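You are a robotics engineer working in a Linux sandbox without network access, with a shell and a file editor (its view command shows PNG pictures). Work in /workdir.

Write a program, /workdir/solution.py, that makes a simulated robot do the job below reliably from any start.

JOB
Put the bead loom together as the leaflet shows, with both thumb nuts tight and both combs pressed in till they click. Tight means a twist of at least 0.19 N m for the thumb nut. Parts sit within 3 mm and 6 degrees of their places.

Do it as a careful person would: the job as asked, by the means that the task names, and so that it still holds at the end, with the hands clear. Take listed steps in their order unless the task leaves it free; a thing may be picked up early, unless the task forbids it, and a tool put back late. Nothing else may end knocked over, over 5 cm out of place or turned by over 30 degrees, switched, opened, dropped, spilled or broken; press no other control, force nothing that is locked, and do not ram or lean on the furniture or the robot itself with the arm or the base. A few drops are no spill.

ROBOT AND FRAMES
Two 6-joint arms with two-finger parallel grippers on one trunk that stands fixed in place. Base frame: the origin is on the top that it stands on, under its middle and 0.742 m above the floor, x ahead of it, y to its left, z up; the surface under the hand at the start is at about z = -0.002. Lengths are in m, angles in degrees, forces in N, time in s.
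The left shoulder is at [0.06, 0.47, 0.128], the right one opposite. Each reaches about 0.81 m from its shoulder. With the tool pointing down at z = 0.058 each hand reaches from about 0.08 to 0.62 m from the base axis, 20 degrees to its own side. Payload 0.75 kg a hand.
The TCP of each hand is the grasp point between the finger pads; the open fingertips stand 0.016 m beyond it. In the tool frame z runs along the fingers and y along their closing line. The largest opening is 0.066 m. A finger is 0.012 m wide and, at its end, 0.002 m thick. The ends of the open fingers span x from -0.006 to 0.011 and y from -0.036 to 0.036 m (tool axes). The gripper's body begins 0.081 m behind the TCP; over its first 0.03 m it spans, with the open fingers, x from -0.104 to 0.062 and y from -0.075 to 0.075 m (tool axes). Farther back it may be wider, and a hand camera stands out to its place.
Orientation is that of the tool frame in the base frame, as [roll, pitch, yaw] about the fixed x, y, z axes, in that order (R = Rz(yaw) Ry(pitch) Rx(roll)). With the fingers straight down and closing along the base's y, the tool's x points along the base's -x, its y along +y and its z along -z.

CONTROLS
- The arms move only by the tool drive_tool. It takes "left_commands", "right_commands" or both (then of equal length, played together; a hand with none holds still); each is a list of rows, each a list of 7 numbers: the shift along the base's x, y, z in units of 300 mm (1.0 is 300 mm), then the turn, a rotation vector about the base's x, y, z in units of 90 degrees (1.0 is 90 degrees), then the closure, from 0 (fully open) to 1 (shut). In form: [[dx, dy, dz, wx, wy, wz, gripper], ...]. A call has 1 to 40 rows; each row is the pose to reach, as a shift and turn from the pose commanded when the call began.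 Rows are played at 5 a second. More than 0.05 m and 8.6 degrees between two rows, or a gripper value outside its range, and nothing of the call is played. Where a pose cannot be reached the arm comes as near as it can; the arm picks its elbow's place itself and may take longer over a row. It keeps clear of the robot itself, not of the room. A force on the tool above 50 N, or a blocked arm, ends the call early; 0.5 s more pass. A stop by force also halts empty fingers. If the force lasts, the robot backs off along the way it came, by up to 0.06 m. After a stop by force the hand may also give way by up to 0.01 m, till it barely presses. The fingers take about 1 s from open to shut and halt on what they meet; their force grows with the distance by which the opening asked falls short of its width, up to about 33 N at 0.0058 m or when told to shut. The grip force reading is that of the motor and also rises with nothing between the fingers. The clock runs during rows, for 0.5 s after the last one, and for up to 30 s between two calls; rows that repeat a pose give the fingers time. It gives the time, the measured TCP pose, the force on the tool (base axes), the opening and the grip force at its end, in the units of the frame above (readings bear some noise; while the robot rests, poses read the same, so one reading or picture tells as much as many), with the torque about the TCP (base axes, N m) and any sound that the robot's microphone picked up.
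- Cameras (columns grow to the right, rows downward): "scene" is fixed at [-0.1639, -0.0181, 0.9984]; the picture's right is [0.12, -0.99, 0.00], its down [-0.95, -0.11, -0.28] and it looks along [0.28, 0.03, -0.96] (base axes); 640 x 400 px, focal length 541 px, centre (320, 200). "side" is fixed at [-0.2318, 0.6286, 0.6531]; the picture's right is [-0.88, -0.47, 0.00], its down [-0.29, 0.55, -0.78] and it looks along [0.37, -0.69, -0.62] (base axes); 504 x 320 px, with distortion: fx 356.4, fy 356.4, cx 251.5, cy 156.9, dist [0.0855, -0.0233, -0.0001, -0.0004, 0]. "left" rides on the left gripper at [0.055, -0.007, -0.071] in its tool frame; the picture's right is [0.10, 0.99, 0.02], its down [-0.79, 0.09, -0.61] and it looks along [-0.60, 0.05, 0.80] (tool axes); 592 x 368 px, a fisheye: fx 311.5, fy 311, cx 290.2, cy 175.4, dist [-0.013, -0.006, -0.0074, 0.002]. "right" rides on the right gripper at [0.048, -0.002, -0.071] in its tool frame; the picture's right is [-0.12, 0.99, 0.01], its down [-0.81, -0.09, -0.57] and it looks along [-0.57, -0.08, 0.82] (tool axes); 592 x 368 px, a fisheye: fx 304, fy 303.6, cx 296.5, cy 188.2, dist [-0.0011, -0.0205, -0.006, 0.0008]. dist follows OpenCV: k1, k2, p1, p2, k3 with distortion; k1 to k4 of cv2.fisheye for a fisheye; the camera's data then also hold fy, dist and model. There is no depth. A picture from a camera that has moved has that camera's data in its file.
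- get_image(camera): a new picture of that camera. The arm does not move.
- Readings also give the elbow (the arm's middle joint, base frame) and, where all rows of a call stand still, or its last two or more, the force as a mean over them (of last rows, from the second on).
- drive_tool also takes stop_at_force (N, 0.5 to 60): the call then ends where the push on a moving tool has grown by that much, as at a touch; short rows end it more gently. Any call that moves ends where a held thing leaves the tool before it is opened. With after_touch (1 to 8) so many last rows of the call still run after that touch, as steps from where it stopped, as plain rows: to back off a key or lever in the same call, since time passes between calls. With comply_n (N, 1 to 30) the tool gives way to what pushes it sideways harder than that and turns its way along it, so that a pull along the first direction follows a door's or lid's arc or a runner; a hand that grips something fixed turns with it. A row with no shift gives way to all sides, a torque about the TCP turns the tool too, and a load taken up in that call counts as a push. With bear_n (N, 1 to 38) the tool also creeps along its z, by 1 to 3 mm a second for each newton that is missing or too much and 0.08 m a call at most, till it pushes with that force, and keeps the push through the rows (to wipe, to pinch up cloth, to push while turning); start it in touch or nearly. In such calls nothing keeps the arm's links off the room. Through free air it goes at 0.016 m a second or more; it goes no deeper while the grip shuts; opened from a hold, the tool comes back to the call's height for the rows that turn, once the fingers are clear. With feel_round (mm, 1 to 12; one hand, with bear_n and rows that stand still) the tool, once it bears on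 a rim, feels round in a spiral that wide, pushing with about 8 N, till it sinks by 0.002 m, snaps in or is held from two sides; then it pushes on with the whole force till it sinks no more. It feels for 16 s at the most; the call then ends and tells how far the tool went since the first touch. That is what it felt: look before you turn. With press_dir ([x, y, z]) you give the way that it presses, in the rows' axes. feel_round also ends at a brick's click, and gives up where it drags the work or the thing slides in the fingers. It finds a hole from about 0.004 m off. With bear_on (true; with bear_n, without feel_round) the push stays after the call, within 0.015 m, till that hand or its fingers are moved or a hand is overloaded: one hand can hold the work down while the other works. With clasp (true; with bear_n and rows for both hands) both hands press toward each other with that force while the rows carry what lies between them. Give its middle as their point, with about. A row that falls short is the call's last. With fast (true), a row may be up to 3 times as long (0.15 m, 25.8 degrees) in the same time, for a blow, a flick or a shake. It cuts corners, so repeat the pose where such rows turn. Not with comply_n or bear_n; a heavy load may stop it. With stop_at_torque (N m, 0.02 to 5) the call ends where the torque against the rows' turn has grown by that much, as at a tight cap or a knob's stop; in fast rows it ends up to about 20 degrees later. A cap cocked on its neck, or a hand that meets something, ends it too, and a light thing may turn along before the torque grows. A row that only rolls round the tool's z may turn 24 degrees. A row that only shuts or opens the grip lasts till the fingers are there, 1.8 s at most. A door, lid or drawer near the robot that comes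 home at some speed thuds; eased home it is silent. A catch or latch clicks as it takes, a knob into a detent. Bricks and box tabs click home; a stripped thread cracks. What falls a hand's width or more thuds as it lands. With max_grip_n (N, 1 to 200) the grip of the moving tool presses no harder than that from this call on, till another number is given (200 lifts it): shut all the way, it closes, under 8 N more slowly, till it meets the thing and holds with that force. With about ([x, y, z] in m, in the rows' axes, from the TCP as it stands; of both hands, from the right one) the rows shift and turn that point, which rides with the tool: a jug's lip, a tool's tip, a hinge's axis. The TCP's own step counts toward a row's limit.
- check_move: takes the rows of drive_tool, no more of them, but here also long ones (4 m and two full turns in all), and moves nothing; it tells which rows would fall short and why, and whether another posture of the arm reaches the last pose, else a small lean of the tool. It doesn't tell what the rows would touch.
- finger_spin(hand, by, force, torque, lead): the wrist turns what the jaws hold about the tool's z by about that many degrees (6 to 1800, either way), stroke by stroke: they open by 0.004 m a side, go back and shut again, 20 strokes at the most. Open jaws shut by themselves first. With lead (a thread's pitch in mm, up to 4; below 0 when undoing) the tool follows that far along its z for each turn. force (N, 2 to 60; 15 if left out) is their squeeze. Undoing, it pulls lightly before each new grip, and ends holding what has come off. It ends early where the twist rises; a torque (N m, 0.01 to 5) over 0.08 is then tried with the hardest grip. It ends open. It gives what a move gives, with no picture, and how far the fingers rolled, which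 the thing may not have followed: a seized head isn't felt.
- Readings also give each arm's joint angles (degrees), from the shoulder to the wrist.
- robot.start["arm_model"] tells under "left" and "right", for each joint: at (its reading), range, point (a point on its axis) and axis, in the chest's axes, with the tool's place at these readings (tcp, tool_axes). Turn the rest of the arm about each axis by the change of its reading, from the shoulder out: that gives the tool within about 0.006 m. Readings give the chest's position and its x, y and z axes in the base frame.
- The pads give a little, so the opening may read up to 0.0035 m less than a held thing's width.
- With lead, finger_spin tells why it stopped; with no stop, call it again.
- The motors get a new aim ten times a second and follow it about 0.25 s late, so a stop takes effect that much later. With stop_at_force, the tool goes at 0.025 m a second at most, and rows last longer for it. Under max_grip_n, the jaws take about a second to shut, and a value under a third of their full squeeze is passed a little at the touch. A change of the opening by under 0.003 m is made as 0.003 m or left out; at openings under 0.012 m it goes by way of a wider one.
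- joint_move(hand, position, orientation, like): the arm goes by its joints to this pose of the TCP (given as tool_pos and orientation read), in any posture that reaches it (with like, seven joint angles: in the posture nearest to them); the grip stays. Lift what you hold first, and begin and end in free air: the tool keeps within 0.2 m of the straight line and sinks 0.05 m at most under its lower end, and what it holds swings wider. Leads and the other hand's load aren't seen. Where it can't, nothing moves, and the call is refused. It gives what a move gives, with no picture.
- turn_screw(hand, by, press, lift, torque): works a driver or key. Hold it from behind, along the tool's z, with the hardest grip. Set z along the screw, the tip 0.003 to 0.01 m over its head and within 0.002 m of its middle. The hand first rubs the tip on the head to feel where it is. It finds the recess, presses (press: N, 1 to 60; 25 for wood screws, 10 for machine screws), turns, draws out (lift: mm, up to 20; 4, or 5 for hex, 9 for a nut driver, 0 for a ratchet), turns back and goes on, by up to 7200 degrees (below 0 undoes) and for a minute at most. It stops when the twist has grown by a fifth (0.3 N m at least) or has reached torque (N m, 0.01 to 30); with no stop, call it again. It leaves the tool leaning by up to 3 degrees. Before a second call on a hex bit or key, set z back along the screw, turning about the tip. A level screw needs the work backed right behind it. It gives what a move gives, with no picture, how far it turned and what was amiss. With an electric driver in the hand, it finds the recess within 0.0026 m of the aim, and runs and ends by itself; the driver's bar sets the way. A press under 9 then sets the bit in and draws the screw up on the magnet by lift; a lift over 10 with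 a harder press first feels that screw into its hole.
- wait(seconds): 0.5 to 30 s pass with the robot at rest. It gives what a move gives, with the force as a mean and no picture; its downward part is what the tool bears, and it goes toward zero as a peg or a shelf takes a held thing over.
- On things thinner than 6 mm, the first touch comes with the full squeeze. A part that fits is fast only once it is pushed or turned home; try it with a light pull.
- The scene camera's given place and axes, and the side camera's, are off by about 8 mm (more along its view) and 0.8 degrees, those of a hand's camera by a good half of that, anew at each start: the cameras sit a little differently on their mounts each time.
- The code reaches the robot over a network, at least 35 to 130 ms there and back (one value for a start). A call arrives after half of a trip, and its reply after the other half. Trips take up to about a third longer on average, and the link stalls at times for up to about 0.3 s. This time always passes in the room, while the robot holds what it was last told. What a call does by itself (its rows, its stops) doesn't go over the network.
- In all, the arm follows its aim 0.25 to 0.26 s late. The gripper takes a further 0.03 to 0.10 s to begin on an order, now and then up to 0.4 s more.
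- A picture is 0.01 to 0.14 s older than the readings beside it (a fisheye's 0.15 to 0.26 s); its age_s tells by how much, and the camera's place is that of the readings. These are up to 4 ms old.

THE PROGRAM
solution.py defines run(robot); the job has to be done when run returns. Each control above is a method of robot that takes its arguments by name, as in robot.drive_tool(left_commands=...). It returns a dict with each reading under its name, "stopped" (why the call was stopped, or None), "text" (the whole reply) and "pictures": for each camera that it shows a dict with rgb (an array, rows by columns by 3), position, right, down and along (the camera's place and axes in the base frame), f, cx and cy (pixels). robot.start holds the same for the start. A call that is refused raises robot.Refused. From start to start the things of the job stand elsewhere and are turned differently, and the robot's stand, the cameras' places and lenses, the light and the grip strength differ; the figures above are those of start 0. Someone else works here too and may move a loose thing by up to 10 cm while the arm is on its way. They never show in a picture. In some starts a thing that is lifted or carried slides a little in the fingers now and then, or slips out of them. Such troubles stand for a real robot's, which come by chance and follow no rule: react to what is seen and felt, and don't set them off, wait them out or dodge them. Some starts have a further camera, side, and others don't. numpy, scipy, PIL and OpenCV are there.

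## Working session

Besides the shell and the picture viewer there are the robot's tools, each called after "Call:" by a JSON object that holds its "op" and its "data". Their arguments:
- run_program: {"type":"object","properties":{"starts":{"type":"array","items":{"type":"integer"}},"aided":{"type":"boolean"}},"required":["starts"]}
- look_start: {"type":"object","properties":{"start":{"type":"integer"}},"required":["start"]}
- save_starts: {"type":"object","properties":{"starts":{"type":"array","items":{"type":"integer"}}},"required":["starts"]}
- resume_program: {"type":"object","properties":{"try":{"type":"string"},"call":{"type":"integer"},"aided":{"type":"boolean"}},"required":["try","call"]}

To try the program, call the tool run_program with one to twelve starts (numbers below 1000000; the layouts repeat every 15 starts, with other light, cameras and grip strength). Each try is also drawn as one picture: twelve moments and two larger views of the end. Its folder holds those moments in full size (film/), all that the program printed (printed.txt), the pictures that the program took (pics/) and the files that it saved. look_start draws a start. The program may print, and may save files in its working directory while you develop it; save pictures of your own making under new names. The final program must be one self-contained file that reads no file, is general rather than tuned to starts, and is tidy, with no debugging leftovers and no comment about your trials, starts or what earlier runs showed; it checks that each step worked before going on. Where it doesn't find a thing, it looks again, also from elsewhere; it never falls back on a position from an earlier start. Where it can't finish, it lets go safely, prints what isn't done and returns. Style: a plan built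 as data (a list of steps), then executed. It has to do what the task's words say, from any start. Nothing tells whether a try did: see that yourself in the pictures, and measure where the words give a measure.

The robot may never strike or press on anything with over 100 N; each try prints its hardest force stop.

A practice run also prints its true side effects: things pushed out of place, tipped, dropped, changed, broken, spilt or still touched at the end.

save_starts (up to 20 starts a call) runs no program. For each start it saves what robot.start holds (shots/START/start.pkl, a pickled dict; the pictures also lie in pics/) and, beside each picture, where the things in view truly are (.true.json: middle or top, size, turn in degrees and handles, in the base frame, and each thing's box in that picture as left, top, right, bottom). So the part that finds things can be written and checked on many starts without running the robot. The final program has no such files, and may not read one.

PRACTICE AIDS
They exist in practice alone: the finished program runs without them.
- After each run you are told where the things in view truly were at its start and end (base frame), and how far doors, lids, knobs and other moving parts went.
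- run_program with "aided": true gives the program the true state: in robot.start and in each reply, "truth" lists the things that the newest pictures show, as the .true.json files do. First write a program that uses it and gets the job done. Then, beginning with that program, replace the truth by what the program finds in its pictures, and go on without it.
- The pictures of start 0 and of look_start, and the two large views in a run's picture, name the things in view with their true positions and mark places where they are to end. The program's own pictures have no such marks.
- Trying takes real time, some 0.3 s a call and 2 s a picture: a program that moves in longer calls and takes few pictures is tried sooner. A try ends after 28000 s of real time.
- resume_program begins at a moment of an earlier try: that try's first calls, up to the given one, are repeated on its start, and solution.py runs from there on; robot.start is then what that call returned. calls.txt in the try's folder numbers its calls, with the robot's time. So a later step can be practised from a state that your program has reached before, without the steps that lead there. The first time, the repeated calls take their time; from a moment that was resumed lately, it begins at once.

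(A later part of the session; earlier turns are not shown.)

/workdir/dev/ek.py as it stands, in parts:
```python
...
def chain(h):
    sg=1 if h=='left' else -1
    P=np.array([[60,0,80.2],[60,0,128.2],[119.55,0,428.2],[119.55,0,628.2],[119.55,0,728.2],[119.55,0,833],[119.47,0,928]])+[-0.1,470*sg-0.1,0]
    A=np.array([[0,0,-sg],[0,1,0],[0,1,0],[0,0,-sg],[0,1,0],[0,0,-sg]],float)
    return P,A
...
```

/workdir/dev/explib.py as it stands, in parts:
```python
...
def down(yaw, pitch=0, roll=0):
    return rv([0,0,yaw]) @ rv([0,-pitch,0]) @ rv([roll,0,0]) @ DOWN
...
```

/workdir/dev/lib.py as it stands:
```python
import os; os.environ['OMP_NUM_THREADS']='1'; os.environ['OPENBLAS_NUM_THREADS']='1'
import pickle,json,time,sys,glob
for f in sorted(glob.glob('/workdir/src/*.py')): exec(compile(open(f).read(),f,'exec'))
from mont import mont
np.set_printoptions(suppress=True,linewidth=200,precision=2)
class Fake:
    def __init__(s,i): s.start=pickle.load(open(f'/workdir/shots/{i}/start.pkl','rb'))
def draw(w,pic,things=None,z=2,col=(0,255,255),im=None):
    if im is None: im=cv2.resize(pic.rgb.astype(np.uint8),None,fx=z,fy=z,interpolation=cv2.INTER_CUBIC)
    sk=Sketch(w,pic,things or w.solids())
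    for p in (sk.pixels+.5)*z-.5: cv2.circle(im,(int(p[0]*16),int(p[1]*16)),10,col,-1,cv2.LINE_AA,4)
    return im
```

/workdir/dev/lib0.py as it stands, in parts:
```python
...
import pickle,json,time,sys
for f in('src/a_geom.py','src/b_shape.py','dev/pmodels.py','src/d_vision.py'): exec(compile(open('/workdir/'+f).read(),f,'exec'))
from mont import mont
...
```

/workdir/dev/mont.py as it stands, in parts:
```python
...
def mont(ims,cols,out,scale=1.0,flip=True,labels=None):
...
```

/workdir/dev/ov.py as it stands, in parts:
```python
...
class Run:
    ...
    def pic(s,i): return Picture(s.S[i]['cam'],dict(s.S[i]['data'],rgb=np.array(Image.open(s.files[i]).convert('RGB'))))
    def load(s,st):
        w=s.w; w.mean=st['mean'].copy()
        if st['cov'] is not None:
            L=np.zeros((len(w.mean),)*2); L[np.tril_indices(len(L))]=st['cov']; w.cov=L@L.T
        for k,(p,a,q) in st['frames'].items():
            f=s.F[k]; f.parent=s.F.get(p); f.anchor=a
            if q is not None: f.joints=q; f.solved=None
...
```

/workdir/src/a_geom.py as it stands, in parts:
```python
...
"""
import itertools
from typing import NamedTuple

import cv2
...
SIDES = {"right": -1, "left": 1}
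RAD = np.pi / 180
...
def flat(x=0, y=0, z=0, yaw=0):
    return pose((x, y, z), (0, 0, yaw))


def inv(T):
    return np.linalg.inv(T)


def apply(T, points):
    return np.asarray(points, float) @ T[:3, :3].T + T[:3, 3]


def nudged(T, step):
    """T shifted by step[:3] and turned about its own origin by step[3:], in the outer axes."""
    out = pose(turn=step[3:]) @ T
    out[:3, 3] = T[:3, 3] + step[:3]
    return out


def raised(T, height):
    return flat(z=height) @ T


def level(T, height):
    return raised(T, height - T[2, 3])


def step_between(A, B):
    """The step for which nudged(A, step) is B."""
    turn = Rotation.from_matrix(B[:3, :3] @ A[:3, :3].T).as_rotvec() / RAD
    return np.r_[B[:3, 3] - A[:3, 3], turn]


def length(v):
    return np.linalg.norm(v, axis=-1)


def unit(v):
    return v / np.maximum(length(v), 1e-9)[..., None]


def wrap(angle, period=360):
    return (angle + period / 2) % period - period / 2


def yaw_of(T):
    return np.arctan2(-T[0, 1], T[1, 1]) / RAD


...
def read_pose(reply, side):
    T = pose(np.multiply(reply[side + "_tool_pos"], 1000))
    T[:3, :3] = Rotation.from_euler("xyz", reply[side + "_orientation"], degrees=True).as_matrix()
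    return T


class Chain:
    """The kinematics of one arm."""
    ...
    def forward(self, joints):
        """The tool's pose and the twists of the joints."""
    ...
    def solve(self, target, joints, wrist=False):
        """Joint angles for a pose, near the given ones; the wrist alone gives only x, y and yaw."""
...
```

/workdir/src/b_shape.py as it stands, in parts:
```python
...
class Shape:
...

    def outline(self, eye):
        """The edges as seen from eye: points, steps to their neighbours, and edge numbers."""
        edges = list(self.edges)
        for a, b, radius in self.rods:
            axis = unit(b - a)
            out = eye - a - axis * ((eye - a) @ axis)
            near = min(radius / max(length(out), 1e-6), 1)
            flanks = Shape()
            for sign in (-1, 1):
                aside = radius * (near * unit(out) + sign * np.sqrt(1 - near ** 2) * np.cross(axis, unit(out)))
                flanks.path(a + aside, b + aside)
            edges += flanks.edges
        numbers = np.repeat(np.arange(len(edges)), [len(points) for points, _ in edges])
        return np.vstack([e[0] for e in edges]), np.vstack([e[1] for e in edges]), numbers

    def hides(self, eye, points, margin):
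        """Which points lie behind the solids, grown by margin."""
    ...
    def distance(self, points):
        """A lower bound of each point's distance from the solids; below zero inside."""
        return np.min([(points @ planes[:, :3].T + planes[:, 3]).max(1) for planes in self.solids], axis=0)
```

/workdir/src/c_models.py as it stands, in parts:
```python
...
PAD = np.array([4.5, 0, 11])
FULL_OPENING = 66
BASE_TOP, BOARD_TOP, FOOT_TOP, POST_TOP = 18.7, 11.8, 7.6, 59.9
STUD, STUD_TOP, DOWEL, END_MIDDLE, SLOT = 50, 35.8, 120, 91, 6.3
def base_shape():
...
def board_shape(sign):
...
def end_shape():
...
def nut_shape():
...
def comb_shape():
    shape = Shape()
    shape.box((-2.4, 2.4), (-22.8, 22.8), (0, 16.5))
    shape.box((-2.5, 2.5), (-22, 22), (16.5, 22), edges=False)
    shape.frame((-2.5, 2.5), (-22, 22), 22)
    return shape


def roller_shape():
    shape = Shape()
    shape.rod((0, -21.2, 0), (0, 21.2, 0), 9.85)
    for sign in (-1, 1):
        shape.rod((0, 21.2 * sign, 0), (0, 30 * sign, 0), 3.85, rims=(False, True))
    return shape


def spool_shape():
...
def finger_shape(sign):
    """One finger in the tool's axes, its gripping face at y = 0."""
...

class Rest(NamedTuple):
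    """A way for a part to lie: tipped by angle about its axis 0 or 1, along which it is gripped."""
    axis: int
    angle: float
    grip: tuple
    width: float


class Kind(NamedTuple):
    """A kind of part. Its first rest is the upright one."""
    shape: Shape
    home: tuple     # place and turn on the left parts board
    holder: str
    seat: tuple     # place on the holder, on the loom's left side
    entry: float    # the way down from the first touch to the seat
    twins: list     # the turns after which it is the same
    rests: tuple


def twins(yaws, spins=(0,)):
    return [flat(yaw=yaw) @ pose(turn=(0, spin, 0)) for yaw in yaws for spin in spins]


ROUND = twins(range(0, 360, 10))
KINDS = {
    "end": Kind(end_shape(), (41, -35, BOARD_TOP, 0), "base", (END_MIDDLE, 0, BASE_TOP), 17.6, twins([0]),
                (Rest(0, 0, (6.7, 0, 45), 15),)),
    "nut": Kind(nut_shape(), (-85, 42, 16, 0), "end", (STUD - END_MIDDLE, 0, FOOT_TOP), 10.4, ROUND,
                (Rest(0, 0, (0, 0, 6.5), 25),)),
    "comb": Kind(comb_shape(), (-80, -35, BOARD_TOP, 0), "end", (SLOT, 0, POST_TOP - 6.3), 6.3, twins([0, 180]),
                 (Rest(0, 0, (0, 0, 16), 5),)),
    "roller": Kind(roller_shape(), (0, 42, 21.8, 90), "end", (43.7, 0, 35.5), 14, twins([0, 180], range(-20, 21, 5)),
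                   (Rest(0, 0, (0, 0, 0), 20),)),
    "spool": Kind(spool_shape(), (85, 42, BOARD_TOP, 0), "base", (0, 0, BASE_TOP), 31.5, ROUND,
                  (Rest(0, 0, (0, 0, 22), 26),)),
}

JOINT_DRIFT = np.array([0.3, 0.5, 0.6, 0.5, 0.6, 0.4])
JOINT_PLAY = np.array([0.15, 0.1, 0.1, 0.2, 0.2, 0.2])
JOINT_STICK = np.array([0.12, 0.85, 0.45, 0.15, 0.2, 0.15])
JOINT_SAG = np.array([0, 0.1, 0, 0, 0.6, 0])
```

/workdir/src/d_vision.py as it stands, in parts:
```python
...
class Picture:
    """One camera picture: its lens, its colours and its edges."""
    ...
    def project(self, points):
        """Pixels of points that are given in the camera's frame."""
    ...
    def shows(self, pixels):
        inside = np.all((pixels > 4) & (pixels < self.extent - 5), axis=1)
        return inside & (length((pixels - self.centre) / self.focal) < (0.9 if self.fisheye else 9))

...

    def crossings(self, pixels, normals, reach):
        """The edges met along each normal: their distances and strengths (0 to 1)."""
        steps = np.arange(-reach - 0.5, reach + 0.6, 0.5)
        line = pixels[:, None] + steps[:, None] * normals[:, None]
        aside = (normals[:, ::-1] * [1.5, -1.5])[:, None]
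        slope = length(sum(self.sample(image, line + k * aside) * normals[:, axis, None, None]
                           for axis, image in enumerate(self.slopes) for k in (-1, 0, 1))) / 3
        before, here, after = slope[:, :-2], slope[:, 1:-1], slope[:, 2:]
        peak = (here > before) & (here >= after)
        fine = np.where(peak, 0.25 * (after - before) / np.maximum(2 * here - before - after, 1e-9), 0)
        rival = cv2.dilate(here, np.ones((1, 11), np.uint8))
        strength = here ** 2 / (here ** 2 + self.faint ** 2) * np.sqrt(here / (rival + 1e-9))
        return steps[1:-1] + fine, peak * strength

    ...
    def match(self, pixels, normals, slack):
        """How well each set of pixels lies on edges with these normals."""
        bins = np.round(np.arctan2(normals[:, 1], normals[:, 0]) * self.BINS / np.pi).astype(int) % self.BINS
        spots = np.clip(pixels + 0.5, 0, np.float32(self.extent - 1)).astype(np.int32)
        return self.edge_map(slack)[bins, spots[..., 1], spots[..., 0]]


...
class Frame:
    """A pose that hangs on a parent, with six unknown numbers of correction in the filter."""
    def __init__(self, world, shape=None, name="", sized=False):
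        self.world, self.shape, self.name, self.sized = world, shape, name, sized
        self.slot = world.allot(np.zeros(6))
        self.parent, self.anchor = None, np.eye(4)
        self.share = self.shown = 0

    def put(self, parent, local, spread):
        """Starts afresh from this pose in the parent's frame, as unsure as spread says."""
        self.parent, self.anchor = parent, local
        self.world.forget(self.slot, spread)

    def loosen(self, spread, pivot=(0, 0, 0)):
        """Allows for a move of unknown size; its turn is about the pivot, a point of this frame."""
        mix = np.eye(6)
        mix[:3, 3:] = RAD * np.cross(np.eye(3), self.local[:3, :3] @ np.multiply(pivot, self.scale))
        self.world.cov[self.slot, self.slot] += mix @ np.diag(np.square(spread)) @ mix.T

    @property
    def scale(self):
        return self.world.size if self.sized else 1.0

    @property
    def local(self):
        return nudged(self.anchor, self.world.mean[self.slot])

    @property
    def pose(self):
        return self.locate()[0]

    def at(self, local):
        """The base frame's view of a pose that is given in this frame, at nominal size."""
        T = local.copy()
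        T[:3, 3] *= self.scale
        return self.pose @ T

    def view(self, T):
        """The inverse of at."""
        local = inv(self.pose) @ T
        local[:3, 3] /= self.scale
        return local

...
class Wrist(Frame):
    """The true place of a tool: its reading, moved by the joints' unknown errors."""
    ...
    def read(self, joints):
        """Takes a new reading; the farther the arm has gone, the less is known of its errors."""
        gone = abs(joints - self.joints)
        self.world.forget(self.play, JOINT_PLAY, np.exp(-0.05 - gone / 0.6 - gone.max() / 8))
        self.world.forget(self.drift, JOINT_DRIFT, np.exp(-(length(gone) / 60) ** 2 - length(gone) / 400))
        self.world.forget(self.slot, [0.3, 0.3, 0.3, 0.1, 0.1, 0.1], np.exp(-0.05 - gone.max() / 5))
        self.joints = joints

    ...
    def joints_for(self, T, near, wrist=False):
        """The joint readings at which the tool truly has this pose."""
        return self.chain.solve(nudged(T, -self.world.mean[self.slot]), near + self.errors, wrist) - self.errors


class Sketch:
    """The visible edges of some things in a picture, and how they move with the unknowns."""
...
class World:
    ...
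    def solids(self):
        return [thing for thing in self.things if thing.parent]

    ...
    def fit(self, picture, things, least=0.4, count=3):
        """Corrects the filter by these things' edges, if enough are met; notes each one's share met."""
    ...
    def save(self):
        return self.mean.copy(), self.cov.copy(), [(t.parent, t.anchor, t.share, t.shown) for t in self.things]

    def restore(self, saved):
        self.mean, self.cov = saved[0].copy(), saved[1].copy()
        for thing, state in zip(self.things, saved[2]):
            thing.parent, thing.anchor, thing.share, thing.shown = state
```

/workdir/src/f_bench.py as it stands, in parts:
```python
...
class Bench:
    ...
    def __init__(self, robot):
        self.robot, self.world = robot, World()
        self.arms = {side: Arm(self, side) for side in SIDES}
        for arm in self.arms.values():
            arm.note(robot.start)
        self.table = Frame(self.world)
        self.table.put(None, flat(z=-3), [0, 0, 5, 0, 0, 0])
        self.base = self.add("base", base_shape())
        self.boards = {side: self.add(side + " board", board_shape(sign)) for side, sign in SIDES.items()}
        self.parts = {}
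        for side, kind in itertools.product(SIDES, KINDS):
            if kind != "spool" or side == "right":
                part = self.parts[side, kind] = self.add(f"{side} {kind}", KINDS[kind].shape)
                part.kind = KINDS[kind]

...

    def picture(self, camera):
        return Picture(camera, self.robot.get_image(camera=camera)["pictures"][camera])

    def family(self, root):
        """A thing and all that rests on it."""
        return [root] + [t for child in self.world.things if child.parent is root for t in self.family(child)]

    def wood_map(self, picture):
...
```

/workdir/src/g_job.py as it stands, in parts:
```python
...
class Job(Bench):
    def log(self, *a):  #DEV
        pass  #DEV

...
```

```bash
cd /workdir && mkdir -p old && cp -r src old/src10 && python3 - <<'E'
import re
p='src/c_models.py'; s=open(p).read()
i=s.index('class Rest(')
s=s[:i]+'''class Rest(NamedTuple):
    """A way for a thing to lie: tipped about its axis 0 or 1, along which the fingers close."""
    period: float       # the turn about the vertical after which it looks the same
    grip: tuple = ()
    width: float = 0
    axis: int = 0
    angle: float = 0
    righted: float = 0  # the angle at which it is let go after it is taken up

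    def tipped(self, angle):
        return pose(turn=np.eye(3)[self.axis] * angle)


class Kind(NamedTuple):
    """A kind of part. Its first rest is the upright one."""
    shape: Shape
    home: tuple     # place and turn on the left parts board
    holder: str
    seat: tuple     # place on the holder, on the loom's left side
    entry: float    # height over the seat at the first touch
    perch: float    # height over the seat at which it is let go
    twins: list     # the turns after which it is the same
    rests: tuple


def twins(yaws, spins=(0,)):
    return [flat(yaw=yaw) @ pose(turn=(0, spin, 0)) for yaw in yaws for spin in spins]


ROUND = twins(range(0, 360, 10))
KINDS = {
    "end": Kind(end_shape(), (41, -35, BOARD_TOP, 0), "base", (END_MIDDLE, 0, BASE_TOP), 17.6, 0, twins([0]),
                (Rest(360, (6.7, 0, 45), 15), Rest(360, (6.7, 10, 49), 15, 0, 90, 20),
                 Rest(360, (6.7, -10, 49), 15, 0, -90, -20))),
    "nut": Kind(nut_shape(), (-85, 42, 16, 0), "end", (STUD - END_MIDDLE, 0, FOOT_TOP), 10.4, 5.8, ROUND,
                (Rest(1, (0, 0, 6.5), 25), Rest(360, (0, 0, 9), 25, 0, 90, 25), Rest(1, (0, 0, 8), 25, 0, 180, 102))),
    "comb": Kind(comb_shape(), (-80, -35, BOARD_TOP, 0), "end", (SLOT, 0, POST_TOP - 6.3), 6.3, 0.5, twins([0, 180]),
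                 (Rest(180, (0, 0, 16), 5), Rest(360, (-4.5, 0, 15), 45, 1, 90))),
    "roller": Kind(roller_shape(), (0, 42, 21.8, 90), "end", (43.7, 0, 35.5), 20, 0, twins([0, 180], range(-25, 26, 5)),
                   (Rest(180, (0, 0, 0), 20),)),
    "spool": Kind(spool_shape(), (85, 42, BOARD_TOP, 0), "base", (0, 0, BASE_TOP), 31.5, 0, ROUND,
                  (Rest(1, (0, 0, 22), 26), Rest(180, (0, 0, 22), 26, 0, 90, 18))),
}

JOINT_DRIFT = np.array([0.3, 0.5, 0.6, 0.5, 0.6, 0.4])
JOINT_PLAY = np.array([0.15, 0.1, 0.1, 0.2, 0.2, 0.2])
JOINT_STICK = np.array([0.12, 0.85, 0.45, 0.15, 0.2, 0.15])
JOINT_GIVE = np.array([0.009, 0.009, 0.009, 0.12, 0.12, 0])
UPPER_ARM, ELBOW_ROOM = 300, 118
'''
open(p,'w').write(s)

p='src/b_shape.py'; s=open(p).read()
s=s.replace('''    def outline(self, eye):''','''    def lying(self, turn):
        """The pose with this turn in which the shape lies on z = 0 with its middle over the origin."""
        corners = apply(turn, np.vstack(self.corners))
        low, high = corners.min(0), corners.max(0)
        return pose([*-(low + high)[:2] / 2, -low[2]]) @ turn

    @property
    def middle(self):
        corners = np.vstack(self.corners)
        return (corners.min(0) + corners.max(0)) / 2

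    @property
    def radius(self):
        return length(np.vstack(self.corners) - self.middle).max()

    def outline(self, eye):''')
open(p,'w').write(s)

p='src/d_vision.py'; s=open(p).read()
s=s.replace('''        self.share = self.shown = 0

''','''        self.share = self.shown = 0
        self.lost = False

''')
s=s.replace('''    @property
    def scale(self):''','''    @property
    def known(self):
        return not self.lost and (self.parent is None or self.parent.known)

    @property
    def middle(self):
        return apply(self.pose, self.shape.middle * self.scale)

    @property
    def scale(self):''')
s=s.replace("if thing.parent]","if thing.parent and thing.known]")
open(p,'w').write(s)
E
cat > src/e_arm.py <<'E'


# ---------------------------------------------------------------- moving

class Trouble(Exception):
    """A step did not work out."""


class Arm:
    """One arm, moved in true coordinates with its joints' friction and sag allowed for."""

    def __init__(self, bench, side):
        world, start = bench.world, bench.robot.start
        self.bench, self.side, self.sign = bench, side, SIDES[side]
        self.chain = Chain(start, side)
        self.wrist = Wrist(world, self.chain)
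        self.aim = self.chain.zero
        self.lag, self.wound, self.lessons = np.zeros(6), np.zeros(6), 0
        self.opening = self.width = FULL_OPENING
        self.push = self.twist = 0
        self.load = None
        world.cameras[side] = Frame(world)
        mount = inv(self.chain.tool) @ Picture(side, start["pictures"][side]).given
        world.cameras[side].put(self.wrist, mount, [3.5, 3, 5, 0.3, 0.3, 0.35])
        self.fingers = [Frame(world, finger_shape(sign), "finger") for sign in (-1, 1)]
        world.things += self.fingers

    @property
    def pose(self):
        return self.wrist.pose

    def note(self, reply):
        rough = np.array(reply[self.side + "_joint angles"])[self.chain.used]
        self.wrist.read(self.chain.solve(read_pose(reply, self.side), rough))
        self.width = reply[self.side + "_grip_width"] * 1000
        self.push, self.twist = reply[self.side + "_contact_force"][2], reply[self.side + "_moment"][2]
        for sign, finger in zip((-1, 1), self.fingers):
            finger.put(self.wrist, flat(y=sign * self.width / 2), [0, 0.05, 0, 0, 0, 0])

    def outward(self, point):
        """The level direction from the shoulder to a point."""
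        return unit((point - self.chain.points[0]) * [1, 1, 0])

    def easy_yaw(self, point):
        x, y, _ = self.outward(point)
        return np.arctan2(y, x) / RAD + 15 * self.sign

    def elbow_out(self, T):
        """Whether the elbow swings far out to the side, where no camera sees the room."""
        swing, lean = self.wrist.joints_for(T, self.wrist.joints)[:2] * RAD
        return -UPPER_ARM * np.sin(lean) * abs(np.sin(swing)) > ELBOW_ROOM

    def tucked(self, T):
        """T, leant outward as far as it takes to keep the elbow in."""
        step = np.r_[0, 0, 0, 2 * np.cross([0, 0, 1], self.outward(T[:3, 3]))]
        return next((nudged(T, k * step) for k in range(24) if not self.elbow_out(nudged(T, k * step))), T)

    def rows(self, aims):
        """The rows that lead from the present aim through these joint angles."""
        order, closure = self.chain.forward(self.aim)[0], float(np.clip(1 - self.opening / FULL_OPENING, 0, 1))
        steps = [step_between(order, self.chain.forward(aim)[0]) for aim in aims]
        return {self.side + "_commands": [(step / np.repeat([300, 90], 3)).tolist() + [closure] for step in steps]}

    def play(self, aims, **options):
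        """Aims the joints at these angles in turn, adding rows where two lie too far apart."""
        queue = []
        for a, b in zip([self.aim] + aims, aims):
            step = step_between(self.chain.forward(a)[0], self.chain.forward(b)[0]) / (3 if options.get("fast") else 1)
            queue += list(np.linspace(a, b, int(max(length(step[:3]) / 44, length(step[3:]) / 7.8)) + 2)[1:])
        while queue:
            batch = list(itertools.takewhile(lambda aim: abs(aim - self.aim)[[0, 3, 5]].sum() < 160, queue[:40]))
            reply = self.bench.call("drive_tool", **self.rows(batch), **options)
            self.aim, queue = batch[-1], queue[len(batch):]
            if "measured one" in (reply["stopped"] or ""):
                self.aim, self.wound, queue = self.wrist.joints, np.zeros(6), []
            elif reply["stopped"] or "out of reach" in reply["text"]:
                self.aim, self.wound, self.lessons = self.wrist.joints + self.lag, np.zeros(6), 0
            if self.load and self.opening == 0 and (self.width < 1.5 or "left the tool" in reply["text"]):
                raise Trouble(f"the {self.load.name} slipped")
            if reply["stopped"] and not {"stop_at_force", "feel_round"} & set(options):
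                raise Trouble(reply["stopped"])
        return reply

    def go(self, *goals, pace=30, swing=7, rest=1, free=True, wrist=False, **options):
        """Moves along straight lines by pace and swing a row; a free move also learns the arm's lag."""
        here, joints, aims = self.pose, self.wrist.joints, []
        moved, slack = np.arange(6) >= 3 * wrist, self.aim - self.wound
        for goal in goals:
            step = step_between(here, goal)
            count = int(max(length(step[:3]) / pace, length(step[3:]) / swing)) + 1
            for i in range(count):
                before, joints = joints, self.wrist.joints_for(nudged(here, step * (i + 1) / count), joints, wrist)
                self.wound = moved * np.clip(self.wound + 8 * (joints - before), -JOINT_STICK, JOINT_STICK)
                aims.append(np.where(moved, joints + self.lag + self.wound, slack))
            here = goal
        self.lessons *= np.exp(-length((joints - self.wrist.joints)[:5]) / 15)
        reply = self.play(aims + aims[-1:] * rest, **options)
        if free and self.push > 22:
            raise Trouble("the hand met something")
        if free and "out of reach" not in reply["text"]:
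            self.bench.log("short", step_between(self.pose, here)[:3], self.lessons)
            self.lessons += 1
            self.lag = self.lag + moved * np.clip(joints - self.wrist.joints, -1.2, 1.2) / (self.lessons + 0.3)
        return reply

    def zero(self):
        """Makes the commanded pose known: a stop at the joints' own friction sets it to the measured one."""
        self.go(raised(self.pose, -8), raised(self.pose, 8), free=False, stop_at_force=0.5)
        self.lag, self.lessons = np.zeros(6), 0

    def way_to(self, goal):
        """Poses on the straight line to goal, turning the way round that the wrist allows."""
        start, end = self.wrist.joints, self.wrist.joints_for(goal, self.wrist.joints)
        end[5] = wrap(end[5])
        count = int(max(length(goal[:3, 3] - self.pose[:3, 3]) / 29, abs(end - start)[3:].max() / 6.5)) + 1
        way = []
        for share in np.linspace(0, 1, count + 1)[:-1]:
            way.append(self.chain.forward(start + share * (end - start) + self.wrist.errors)[0])
            way[-1][:3, 3] = (1 - share) * self.pose[:3, 3] + share * goal[:3, 3]
        return way + [goal]

    def reaches(self, goal):
        if self.elbow_out(raised(goal, 20)):
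            return False
        aims = [self.wrist.joints]
        for T in [level(T, 170) for T in self.way_to(goal)[::6]] + [goal @ flat(z=-50), raised(goal, -6)]:
            aims.append(self.wrist.joints_for(self.tucked(T), aims[-1]))
        return "short" not in self.bench.robot.check_move(**self.rows(aims[1:] + self.lag))["text"]

    def trim(self, goal, within, point=PAD):
        """Lines a point of the tool up with its place in goal; the wrist does it, as it sticks least."""
        for _ in range(5):
            miss, turn = apply(goal, point) - apply(self.pose, point), step_between(self.pose, goal)[5]
            if length(miss[:2]) < within and abs(turn) < within:
                break
            self.go(nudged(self.pose, [*miss[:2], 0, 0, 0, turn]), wrist=True)

    def lower(self, goal, within):
        """Comes down to goal's height, going up again first if it has come too low."""
        for _ in range(3):
            if self.pose[2, 3] < goal[2, 3]:
                self.go(raised(goal, 10), free=False, rest=0)
            self.go(goal, pace=4)
            if abs(self.pose[2, 3] - goal[2, 3]) < within:
                break

    def press(self, force, point=PAD):
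        """Leans on a point of the tool, with each joint's share such that the force goes straight down."""
        twists = self.chain.forward(self.wrist.joints + self.wrist.errors)[1]
        levers = twists[2] + np.cross(twists[3:].T, apply(self.pose, point))[:, 2]
        self.play(list(np.linspace(self.aim, self.aim - levers * JOINT_GIVE * (force - self.push), 4)[1:]))

    def grip(self, opening, **options):
        self.opening = opening
        self.play([self.aim], **options)
E
python3 - <<'E'
p='/workdir/src/f_bench.py'; s=open(p).read()
a=s.index("        self.base = self.add("); b=s.index("    def picture(self")
s=s[:a]+'''        self.base = self.add("base", base_shape(), [Rest(180)])
        self.boards = {side: self.add(side + " board", board_shape(sign), [Rest(180)]) for side, sign in SIDES.items()}
        self.parts = {}
        for side, (name, kind) in itertools.product(SIDES, KINDS.items()):
            if name != "spool" or side == "right":
                part = self.parts[side, name] = self.add(f"{side} {name}", kind.shape, kind.rests)
                part.holder = self.base if kind.holder == "base" else self.parts[side, kind.holder]
                part.seat = flat(yaw=180 * (kind.holder == "base" and side == "right")) @ flat(*kind.seat)
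                part.kind, part.seated, part.fast = kind, False, False

    def add(self, name, shape, rests):
        thing = Frame(self.world, shape, name, sized=True)
        thing.rests, thing.rest = rests, rests[0]
        self.world.things.append(thing)
        return thing

    def call(self, control, **arguments):
        """Uses a control, takes the readings and listens for a comb snapping in or popping out."""
        reply = getattr(self.robot, control)(**arguments)
        for side, arm in self.arms.items():
            arm.note(reply)
            for sound in re.findall(r"\\b(?:snap|pop)\\b", reply["text"].partition("heard:")[2]):
                if side + "_commands" in arguments:
                    self.parts[side, "comb"].fast = sound == "snap"
        return reply

'''+s[b:]
s=s.replace('''        return [root] + [t for child in self.world.things if child.parent is root for t in self.family(child)]
''','''        children = [thing for thing in self.world.things if thing.parent is root and not thing.lost]
        return [root] + [thing for child in children for thing in self.family(child)]

    def room(self, points, ignore=()):
        """How far each point is from the table and the things on it."""
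        gaps = [thing.shape.distance(apply(inv(thing.pose), points) / thing.scale) * thing.scale
                for thing in self.family(self.table)[1:] if thing not in ignore]
        return np.min(gaps + [points[:, 2] - self.table.pose[2, 3]], axis=0)

    def candidates(self, picture, thing, centre, radius):
        """Rests and poses near centre in which a lost thing's edges meet the picture's, the best first."""
        camera, shape = self.world.cameras[picture.camera].pose, thing.shape
        eye, back = camera[:3, 3], inv(camera)
        pixel = length(eye - [*centre[:2], 20]) / picture.focal[0]
        slack = float(np.clip(round(shape.radius / pixel / 20), 1.5, 6))
        step = 1.6 * slack * pixel
        span = np.arange(0.5, radius / (14 * step) + 0.5) * 14 * step
        tiles = [xy for xy in itertools.product(np.r_[-span, span], repeat=2) if length(xy) < radius + 10 * step]
        spots = centre[:2] + np.array(tiles)[:, None] + step * (np.argwhere(np.ones((14, 14))) - 6.5)
        spots = np.c_[spots.reshape(-1, 2), np.full(spots.size // 2, 110)]
        for _ in range(20):
            spots[:, 2] -= self.room(spots)
        found = []
        for tile in np.split(spots, len(tiles)):
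            tile = tile[picture.shows(picture.project(apply(back, tile))) & (length(tile[:, :2] - centre[:2]) < radius)]
            for rest in thing.rests if len(tile) else ():
                lying = shape.lying(rest.tipped(rest.angle))
                for yaw in np.arange(-0.5 * rest.period, 0.5 * rest.period, 1.4 * step / shape.radius / RAD):
                    T = flat(yaw=yaw + yaw_of(thing.pose)) @ lying
                    seen_from = apply(inv(T), (eye - tile.mean(0)) / thing.scale)
                    points, steps, _ = shape.outline(seen_from)
                    weights = np.cumsum(length(np.cross(steps, unit(seen_from - points))))
                    some = np.searchsorted(weights, np.linspace(0, weights[-1], 130, endpoint=False))
                    some = some[~shape.hides(seen_from, points[some], -0.15)]
                    arms, tips = (apply(T, p[some]) * thing.scale for p in (points, points + 0.1 * steps))
                    near, far = (picture.project(apply(back, tile.mean(0) + p)) for p in (arms, tips))
                    pixels = picture.project(apply(back, (tile[:, None] + arms).reshape(-1, 3)))
                    scores = picture.match(pixels.reshape(len(tile), -1, 2), (far - near)[:, ::-1] * [1, -1], slack).mean(1)
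                    T[:3, 3] = T[:3, 3] * thing.scale + tile[scores.argmax()]
                    found.append((scores.max(), rest, T))
        best = []
        for _, rest, T in sorted(found, key=lambda entry: -entry[0])[:200]:
            if all(rest != other or length(step_between(T, U) * np.repeat([1, 0.3], 3)) > 5 for other, U in best):
                best.append((rest, T))
        return best

    def search(self, picture, thing, centre, radius):
        """Fits a lost thing to its candidates; gives merit, rest and state of the filter, the best first."""
        before, results = self.world.save(), []
        for rest, T in self.candidates(picture, thing, centre, radius)[:14]:
            tumble = thing in self.parts.values()
            thing.put(self.table, self.table.view(T), np.zeros(6))
            thing.loosen([2, 2, 2, 4, 4, 4] if tumble else [6, 6, 0, 0, 0, 3], thing.shape.middle)
            thing.lost = False
            merit = self.world.fit(picture, self.family(thing), least=0.2, count=2)
            thing.lost = True
            buried = self.room(apply(thing.pose, thing.shape.outline(np.full(3, 500))[0] * thing.scale)) < -2.5
            results.append((merit - 0.5 * buried.mean(), rest, self.world.save()))
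            self.world.restore(before)
        return sorted(results, key=lambda result: -result[0])
''')
open(p,'w').write(s)
p='/workdir/src/a_geom.py'; s=open(p).read()
s=s.replace("import itertools\n","import itertools\nimport re\n"); open(p,'w').write(s)
E
cat dev/ov.py
```

```text
from lib import *
from PIL import Image
class Run:
    def __init__(s,run):
        s.dir=sorted(glob.glob(f'/workdir/runs/*{run}'))[-1]; s.start,s.S=pickle.load(open(s.dir+'/snap.pkl','rb'))
        for c,p in s.start['pictures'].items(): p['rgb']=np.array(Image.open(f'{s.dir}/pics/000_{c}.png').convert('RGB'))
        s.files=sorted((f for f in glob.glob(s.dir+'/pics/*.png') if '/000_' not in f),key=lambda f:int(os.path.basename(f).split('_')[0]))
        s.job=j=Job(s); s.w=w=j.world
        for c in('scene','side'):
            if len(w.mean)<len([x for x in s.S if 'after' in x][0]['after']['mean']): w.cameras[c]=Frame(w)
        s.F={f.slot.start:f for f in w.things+list(w.cameras.values())+[j.table]+[a.wrist for a in j.arms.values()]}
        s.n={f.name:f for f in w.things}
    def pic(s,i): return Picture(s.S[i]['cam'],dict(s.S[i]['data'],rgb=np.array(Image.open(s.files[i]).convert('RGB'))))
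    def load(s,st):
        w=s.w; w.mean=st['mean'].copy()
        if st['cov'] is not None:
            L=np.zeros((len(w.mean),)*2); L[np.tril_indices(len(L))]=st['cov']; w.cov=L@L.T
        for k,(p,a,q) in st['frames'].items():
            f=s.F[k]; f.parent=s.F.get(p); f.anchor=a
            if q is not None: f.joints=q; f.solved=None
    def after(s,i):
        while 'after' not in s.S[i]: i-=1
        s.load(s.S[i]['after'])
if __name__=='__main__':
    r=Run(sys.argv[1]); idx=list(eval(sys.argv[2])); ims=[]; mode=sys.argv[3] if len(sys.argv)>3 else ''
    for i in idx:
        p=r.pic(i)
        if 'after' in r.S[i] and 'r' not in mode:
            r.load(r.S[i]['fits'][0][1] if 'b' in mode else r.S[i]['after']); im=draw(r.w,p)
        else: im=cv2.resize(p.rgb.astype(np.uint8),None,fx=2,fy=2,interpolation=cv2.INTER_CUBIC)
        ims.append(im[60:500,300:880] if 'z' in mode else im)
    mont(ims,min(len(ims),3 if len(ims)!=4 else 2),'/tmp/m.jpg',1 if 'z' in mode else .55,labels=idx)
```

```bash
cd /workdir/dev && cat > t3.py <<'E'
from ov import *
def test(r,i,name,radius=170,off=(40,30,0),show=None):
    j,w=r.job,r.w; pic=r.pic(i); r.load(r.S[i]['fits'][0][1]); w.fit(pic,j.family(j.table)[1:])
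    t=r.n[name]; mid=t.middle; T0=t.pose; t.lost=True; t0=time.time()
    res=j.search(pic,t,mid+off,radius); out=[]; seen=[]
    for k,(m,rest,st) in enumerate(res):
        w.restore(st); d=length(t.middle-mid)
        if k==0 and show is not None: t.lost=False; show.append(draw(w,pic,[t])); t.lost=True
        if not any(length(t.middle-x)<6 and a==rest.angle for x,a in seen): out.append(f"{m:.2f} d{d:.0f} a{rest.angle}"); seen.append((t.middle,rest.angle))
    t.lost=False; print(i,name,' | '.join(out[:4]),f'{time.time()-t0:.0f}s',flush=True)
if __name__=='__main__':
    r=Run(sys.argv[1]); ims=[]
    for a in eval(sys.argv[2]): test(r,*a,show=ims)
    mont(ims,min(3,len(ims)),'/tmp/m.jpg',.5)
E
(python3 t3.py 010_start0 "[(0,'right nut'),(0,'right comb'),(0,'right roller'),(0,'right spool'),(1,'left comb'),(0,'base')]" > /tmp/a.txt 2>&1 &) ; python3 t3.py 010_start7 "[(1,'left nut'),(0,'right comb'),(1,'left roller'),(0,'right spool'),(9,'left end'),(1,'base')]"; sleep 5; cat /tmp/a.txt
```

```text
1 left nut 0.58 d98 a90 | 0.51 d134 a90 | 0.46 d178 a90 | 0.43 d189 a90 6s
0 right comb 0.60 d164 a0 | 0.57 d134 a0 | 0.53 d144 a0 | 0.47 d143 a90 10s
1 left roller 0.47 d112 a0 | 0.42 d131 a0 | 0.40 d124 a0 | 0.37 d135 a0 5s
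0 right spool 0.60 d0 a0 | 0.38 d68 a90 | 0.30 d7 a90 | 0.24 d209 a90 8s
9 left end 0.54 d25 a0 | 0.51 d135 a-90 | 0.44 d141 a-90 | 0.33 d128 a-90 6s
1 base 0.74 d0 a0 | 0.48 d24 a0 | 0.32 d211 a0 | 0.29 d206 a0 2s
0 right nut 0.59 d219 a90 | 0.55 d97 a90 | 0.50 d205 a90 | 0.44 d174 a0 8s
0 right comb 0.57 d144 a0 | 0.44 d103 a90 | 0.41 d149 a90 | 0.35 d150 a0 15s
0 right roller 0.65 d0 a0 | 0.59 d121 a0 | 0.47 d115 a0 | 0.43 d140 a0 6s
0 right spool 0.63 d1 a0 | 0.45 d216 a90 | 0.42 d72 a90 | 0.40 d98 a90 8s
```

View /tmp/m.jpg

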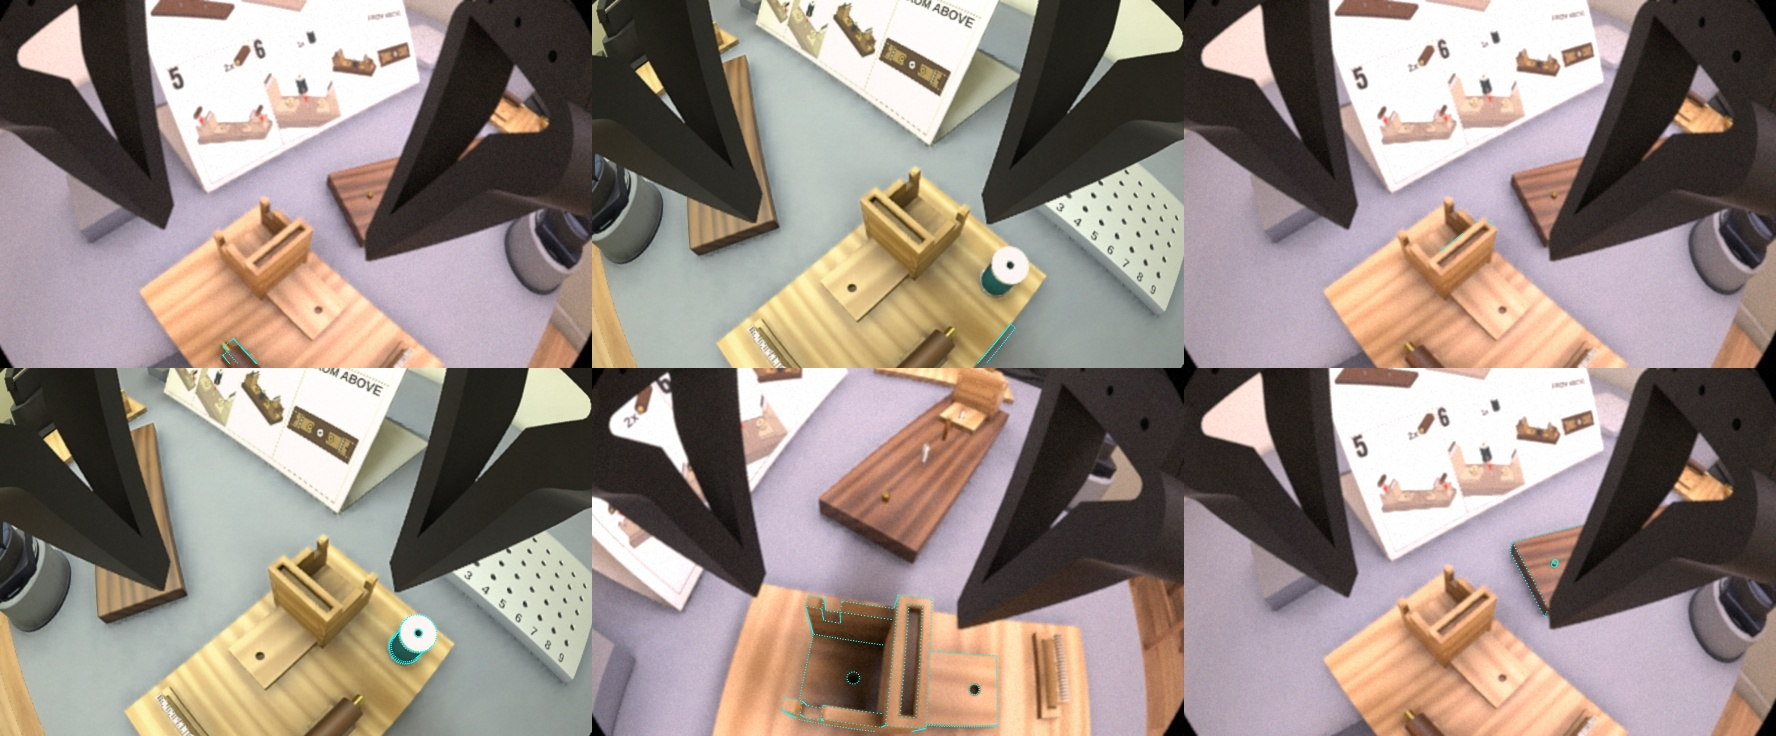

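```bash
cd /workdir && python3 - <<'E'
p='src/d_vision.py'; s=open(p).read()
s=s.replace('''    def crossings(self''','''    def erase(self, pixels, normals, hulls):
        """Rubs out the edges that run through these pixels, and all edges inside these hulls."""
        mask = np.zeros(self.rgb.shape[:2], np.uint8)
        along = normals[:, ::-1] * [3, -3]
        cv2.polylines(mask, np.int32(np.stack([pixels - along, pixels + along], axis=1) + 0.5), False, 1, 3)
        for hull in hulls:
            cv2.fillConvexPoly(mask, cv2.convexHull(np.int32(hull)), 1)
        self.slopes, self.maps = [slope * (mask == 0)[..., None] for slope in self.slopes], {}

    def crossings(self''')
open(p,'w').write(s)
p='src/f_bench.py'; s=open(p).read()
s=s.replace('''        before, results = self.world.save(), []
''','''        before, results = self.world.save(), []
        known, back = Sketch(self.world, picture, self.world.solids()), inv(self.world.cameras[picture.camera].pose)
        small = [other for other in self.world.solids() if other.shape.radius < 50]
        picture.erase(known.pixels, known.normals, [
            picture.project(apply(back @ other.pose, np.vstack(other.shape.corners) * other.scale)) for other in small])
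''')
s=s.replace('''            results.append((merit - 0.5 * buried.mean(), rest''','''            results.append((merit - 0.5 * buried.mean() - 3 / (thing.shown + 3), rest''')
open(p,'w').write(s)
E
cd dev; (python3 t3.py 010_start0 "[(0,'right nut'),(0,'right comb'),(0,'right roller'),(0,'right spool'),(1,'left comb'),(17,'right nut')]" > /tmp/a.txt 2>&1 &) ; python3 t3.py 010_start7 "[(12,'right nut'),(0,'right comb'),(1,'left roller'),(0,'right spool'),(9,'left end'),(25,'right comb',60)]"; sleep 15; cat /tmp/a.txt
```

```text
12 right nut 0.73 d5 a0 | 0.52 d2 a180 | 0.32 d4 a90 | 0.27 d79 a90 15s
0 right comb 0.54 d6 a0 | 0.40 d211 a0 | 0.33 d9 a90 | 0.26 d177 a0 10s
1 left roller 0.28 d35 a0 | 0.26 d210 a0 | 0.20 d40 a0 | 0.20 d205 a0 6s
0 right spool 0.54 d0 a0 | 0.24 d6 a90 | 0.13 d210 a90 | 0.13 d154 a90 9s
9 left end 0.54 d25 a0 | 0.46 d38 a90 | 0.45 d140 a-90 | 0.38 d188 a0 7s
25 right comb 0.67 d6 a0 | 0.46 d7 a90 | 0.17 d18 a90 | 0.11 d19 a90 3s
0 right nut 0.43 d203 a90 | 0.42 d166 a90 | 0.41 d166 a90 | 0.38 d204 a90 8s
0 right comb 0.50 d154 a0 | 0.23 d174 a0 | 0.18 d174 a0 | 0.18 d180 a0 16s
0 right roller 0.40 d195 a0 | 0.31 d199 a0 | 0.30 d41 a0 | 0.26 d209 a0 7s
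0 right spool 0.55 d1 a0 | 0.53 d13 a0 | 0.40 d217 a90 | 0.32 d217 a90 9s
1 left comb 0.55 d149 a0 | 0.55 d97 a0 | 0.54 d119 a0 | 0.53 d192 a0 9s
```

```bash
cd /workdir/dev; cat /tmp/a.txt | tail -1; python3 t3.py 010_start0 "[(0,'right comb'),(0,'right roller'),(1,'left comb')]"
```

```text
1 left comb 0.55 d149 a0 | 0.55 d97 a0 | 0.54 d119 a0 | 0.53 d192 a0 9s
0 right comb 0.50 d154 a0 | 0.22 d174 a0 | 0.19 d174 a0 | 0.17 d185 a0 14s
0 right roller 0.40 d195 a0 | 0.31 d199 a0 | 0.30 d41 a0 | 0.27 d220 a0 6s
1 left comb 0.55 d149 a0 | 0.55 d97 a0 | 0.52 d203 a0 | 0.51 d193 a0 9s
```

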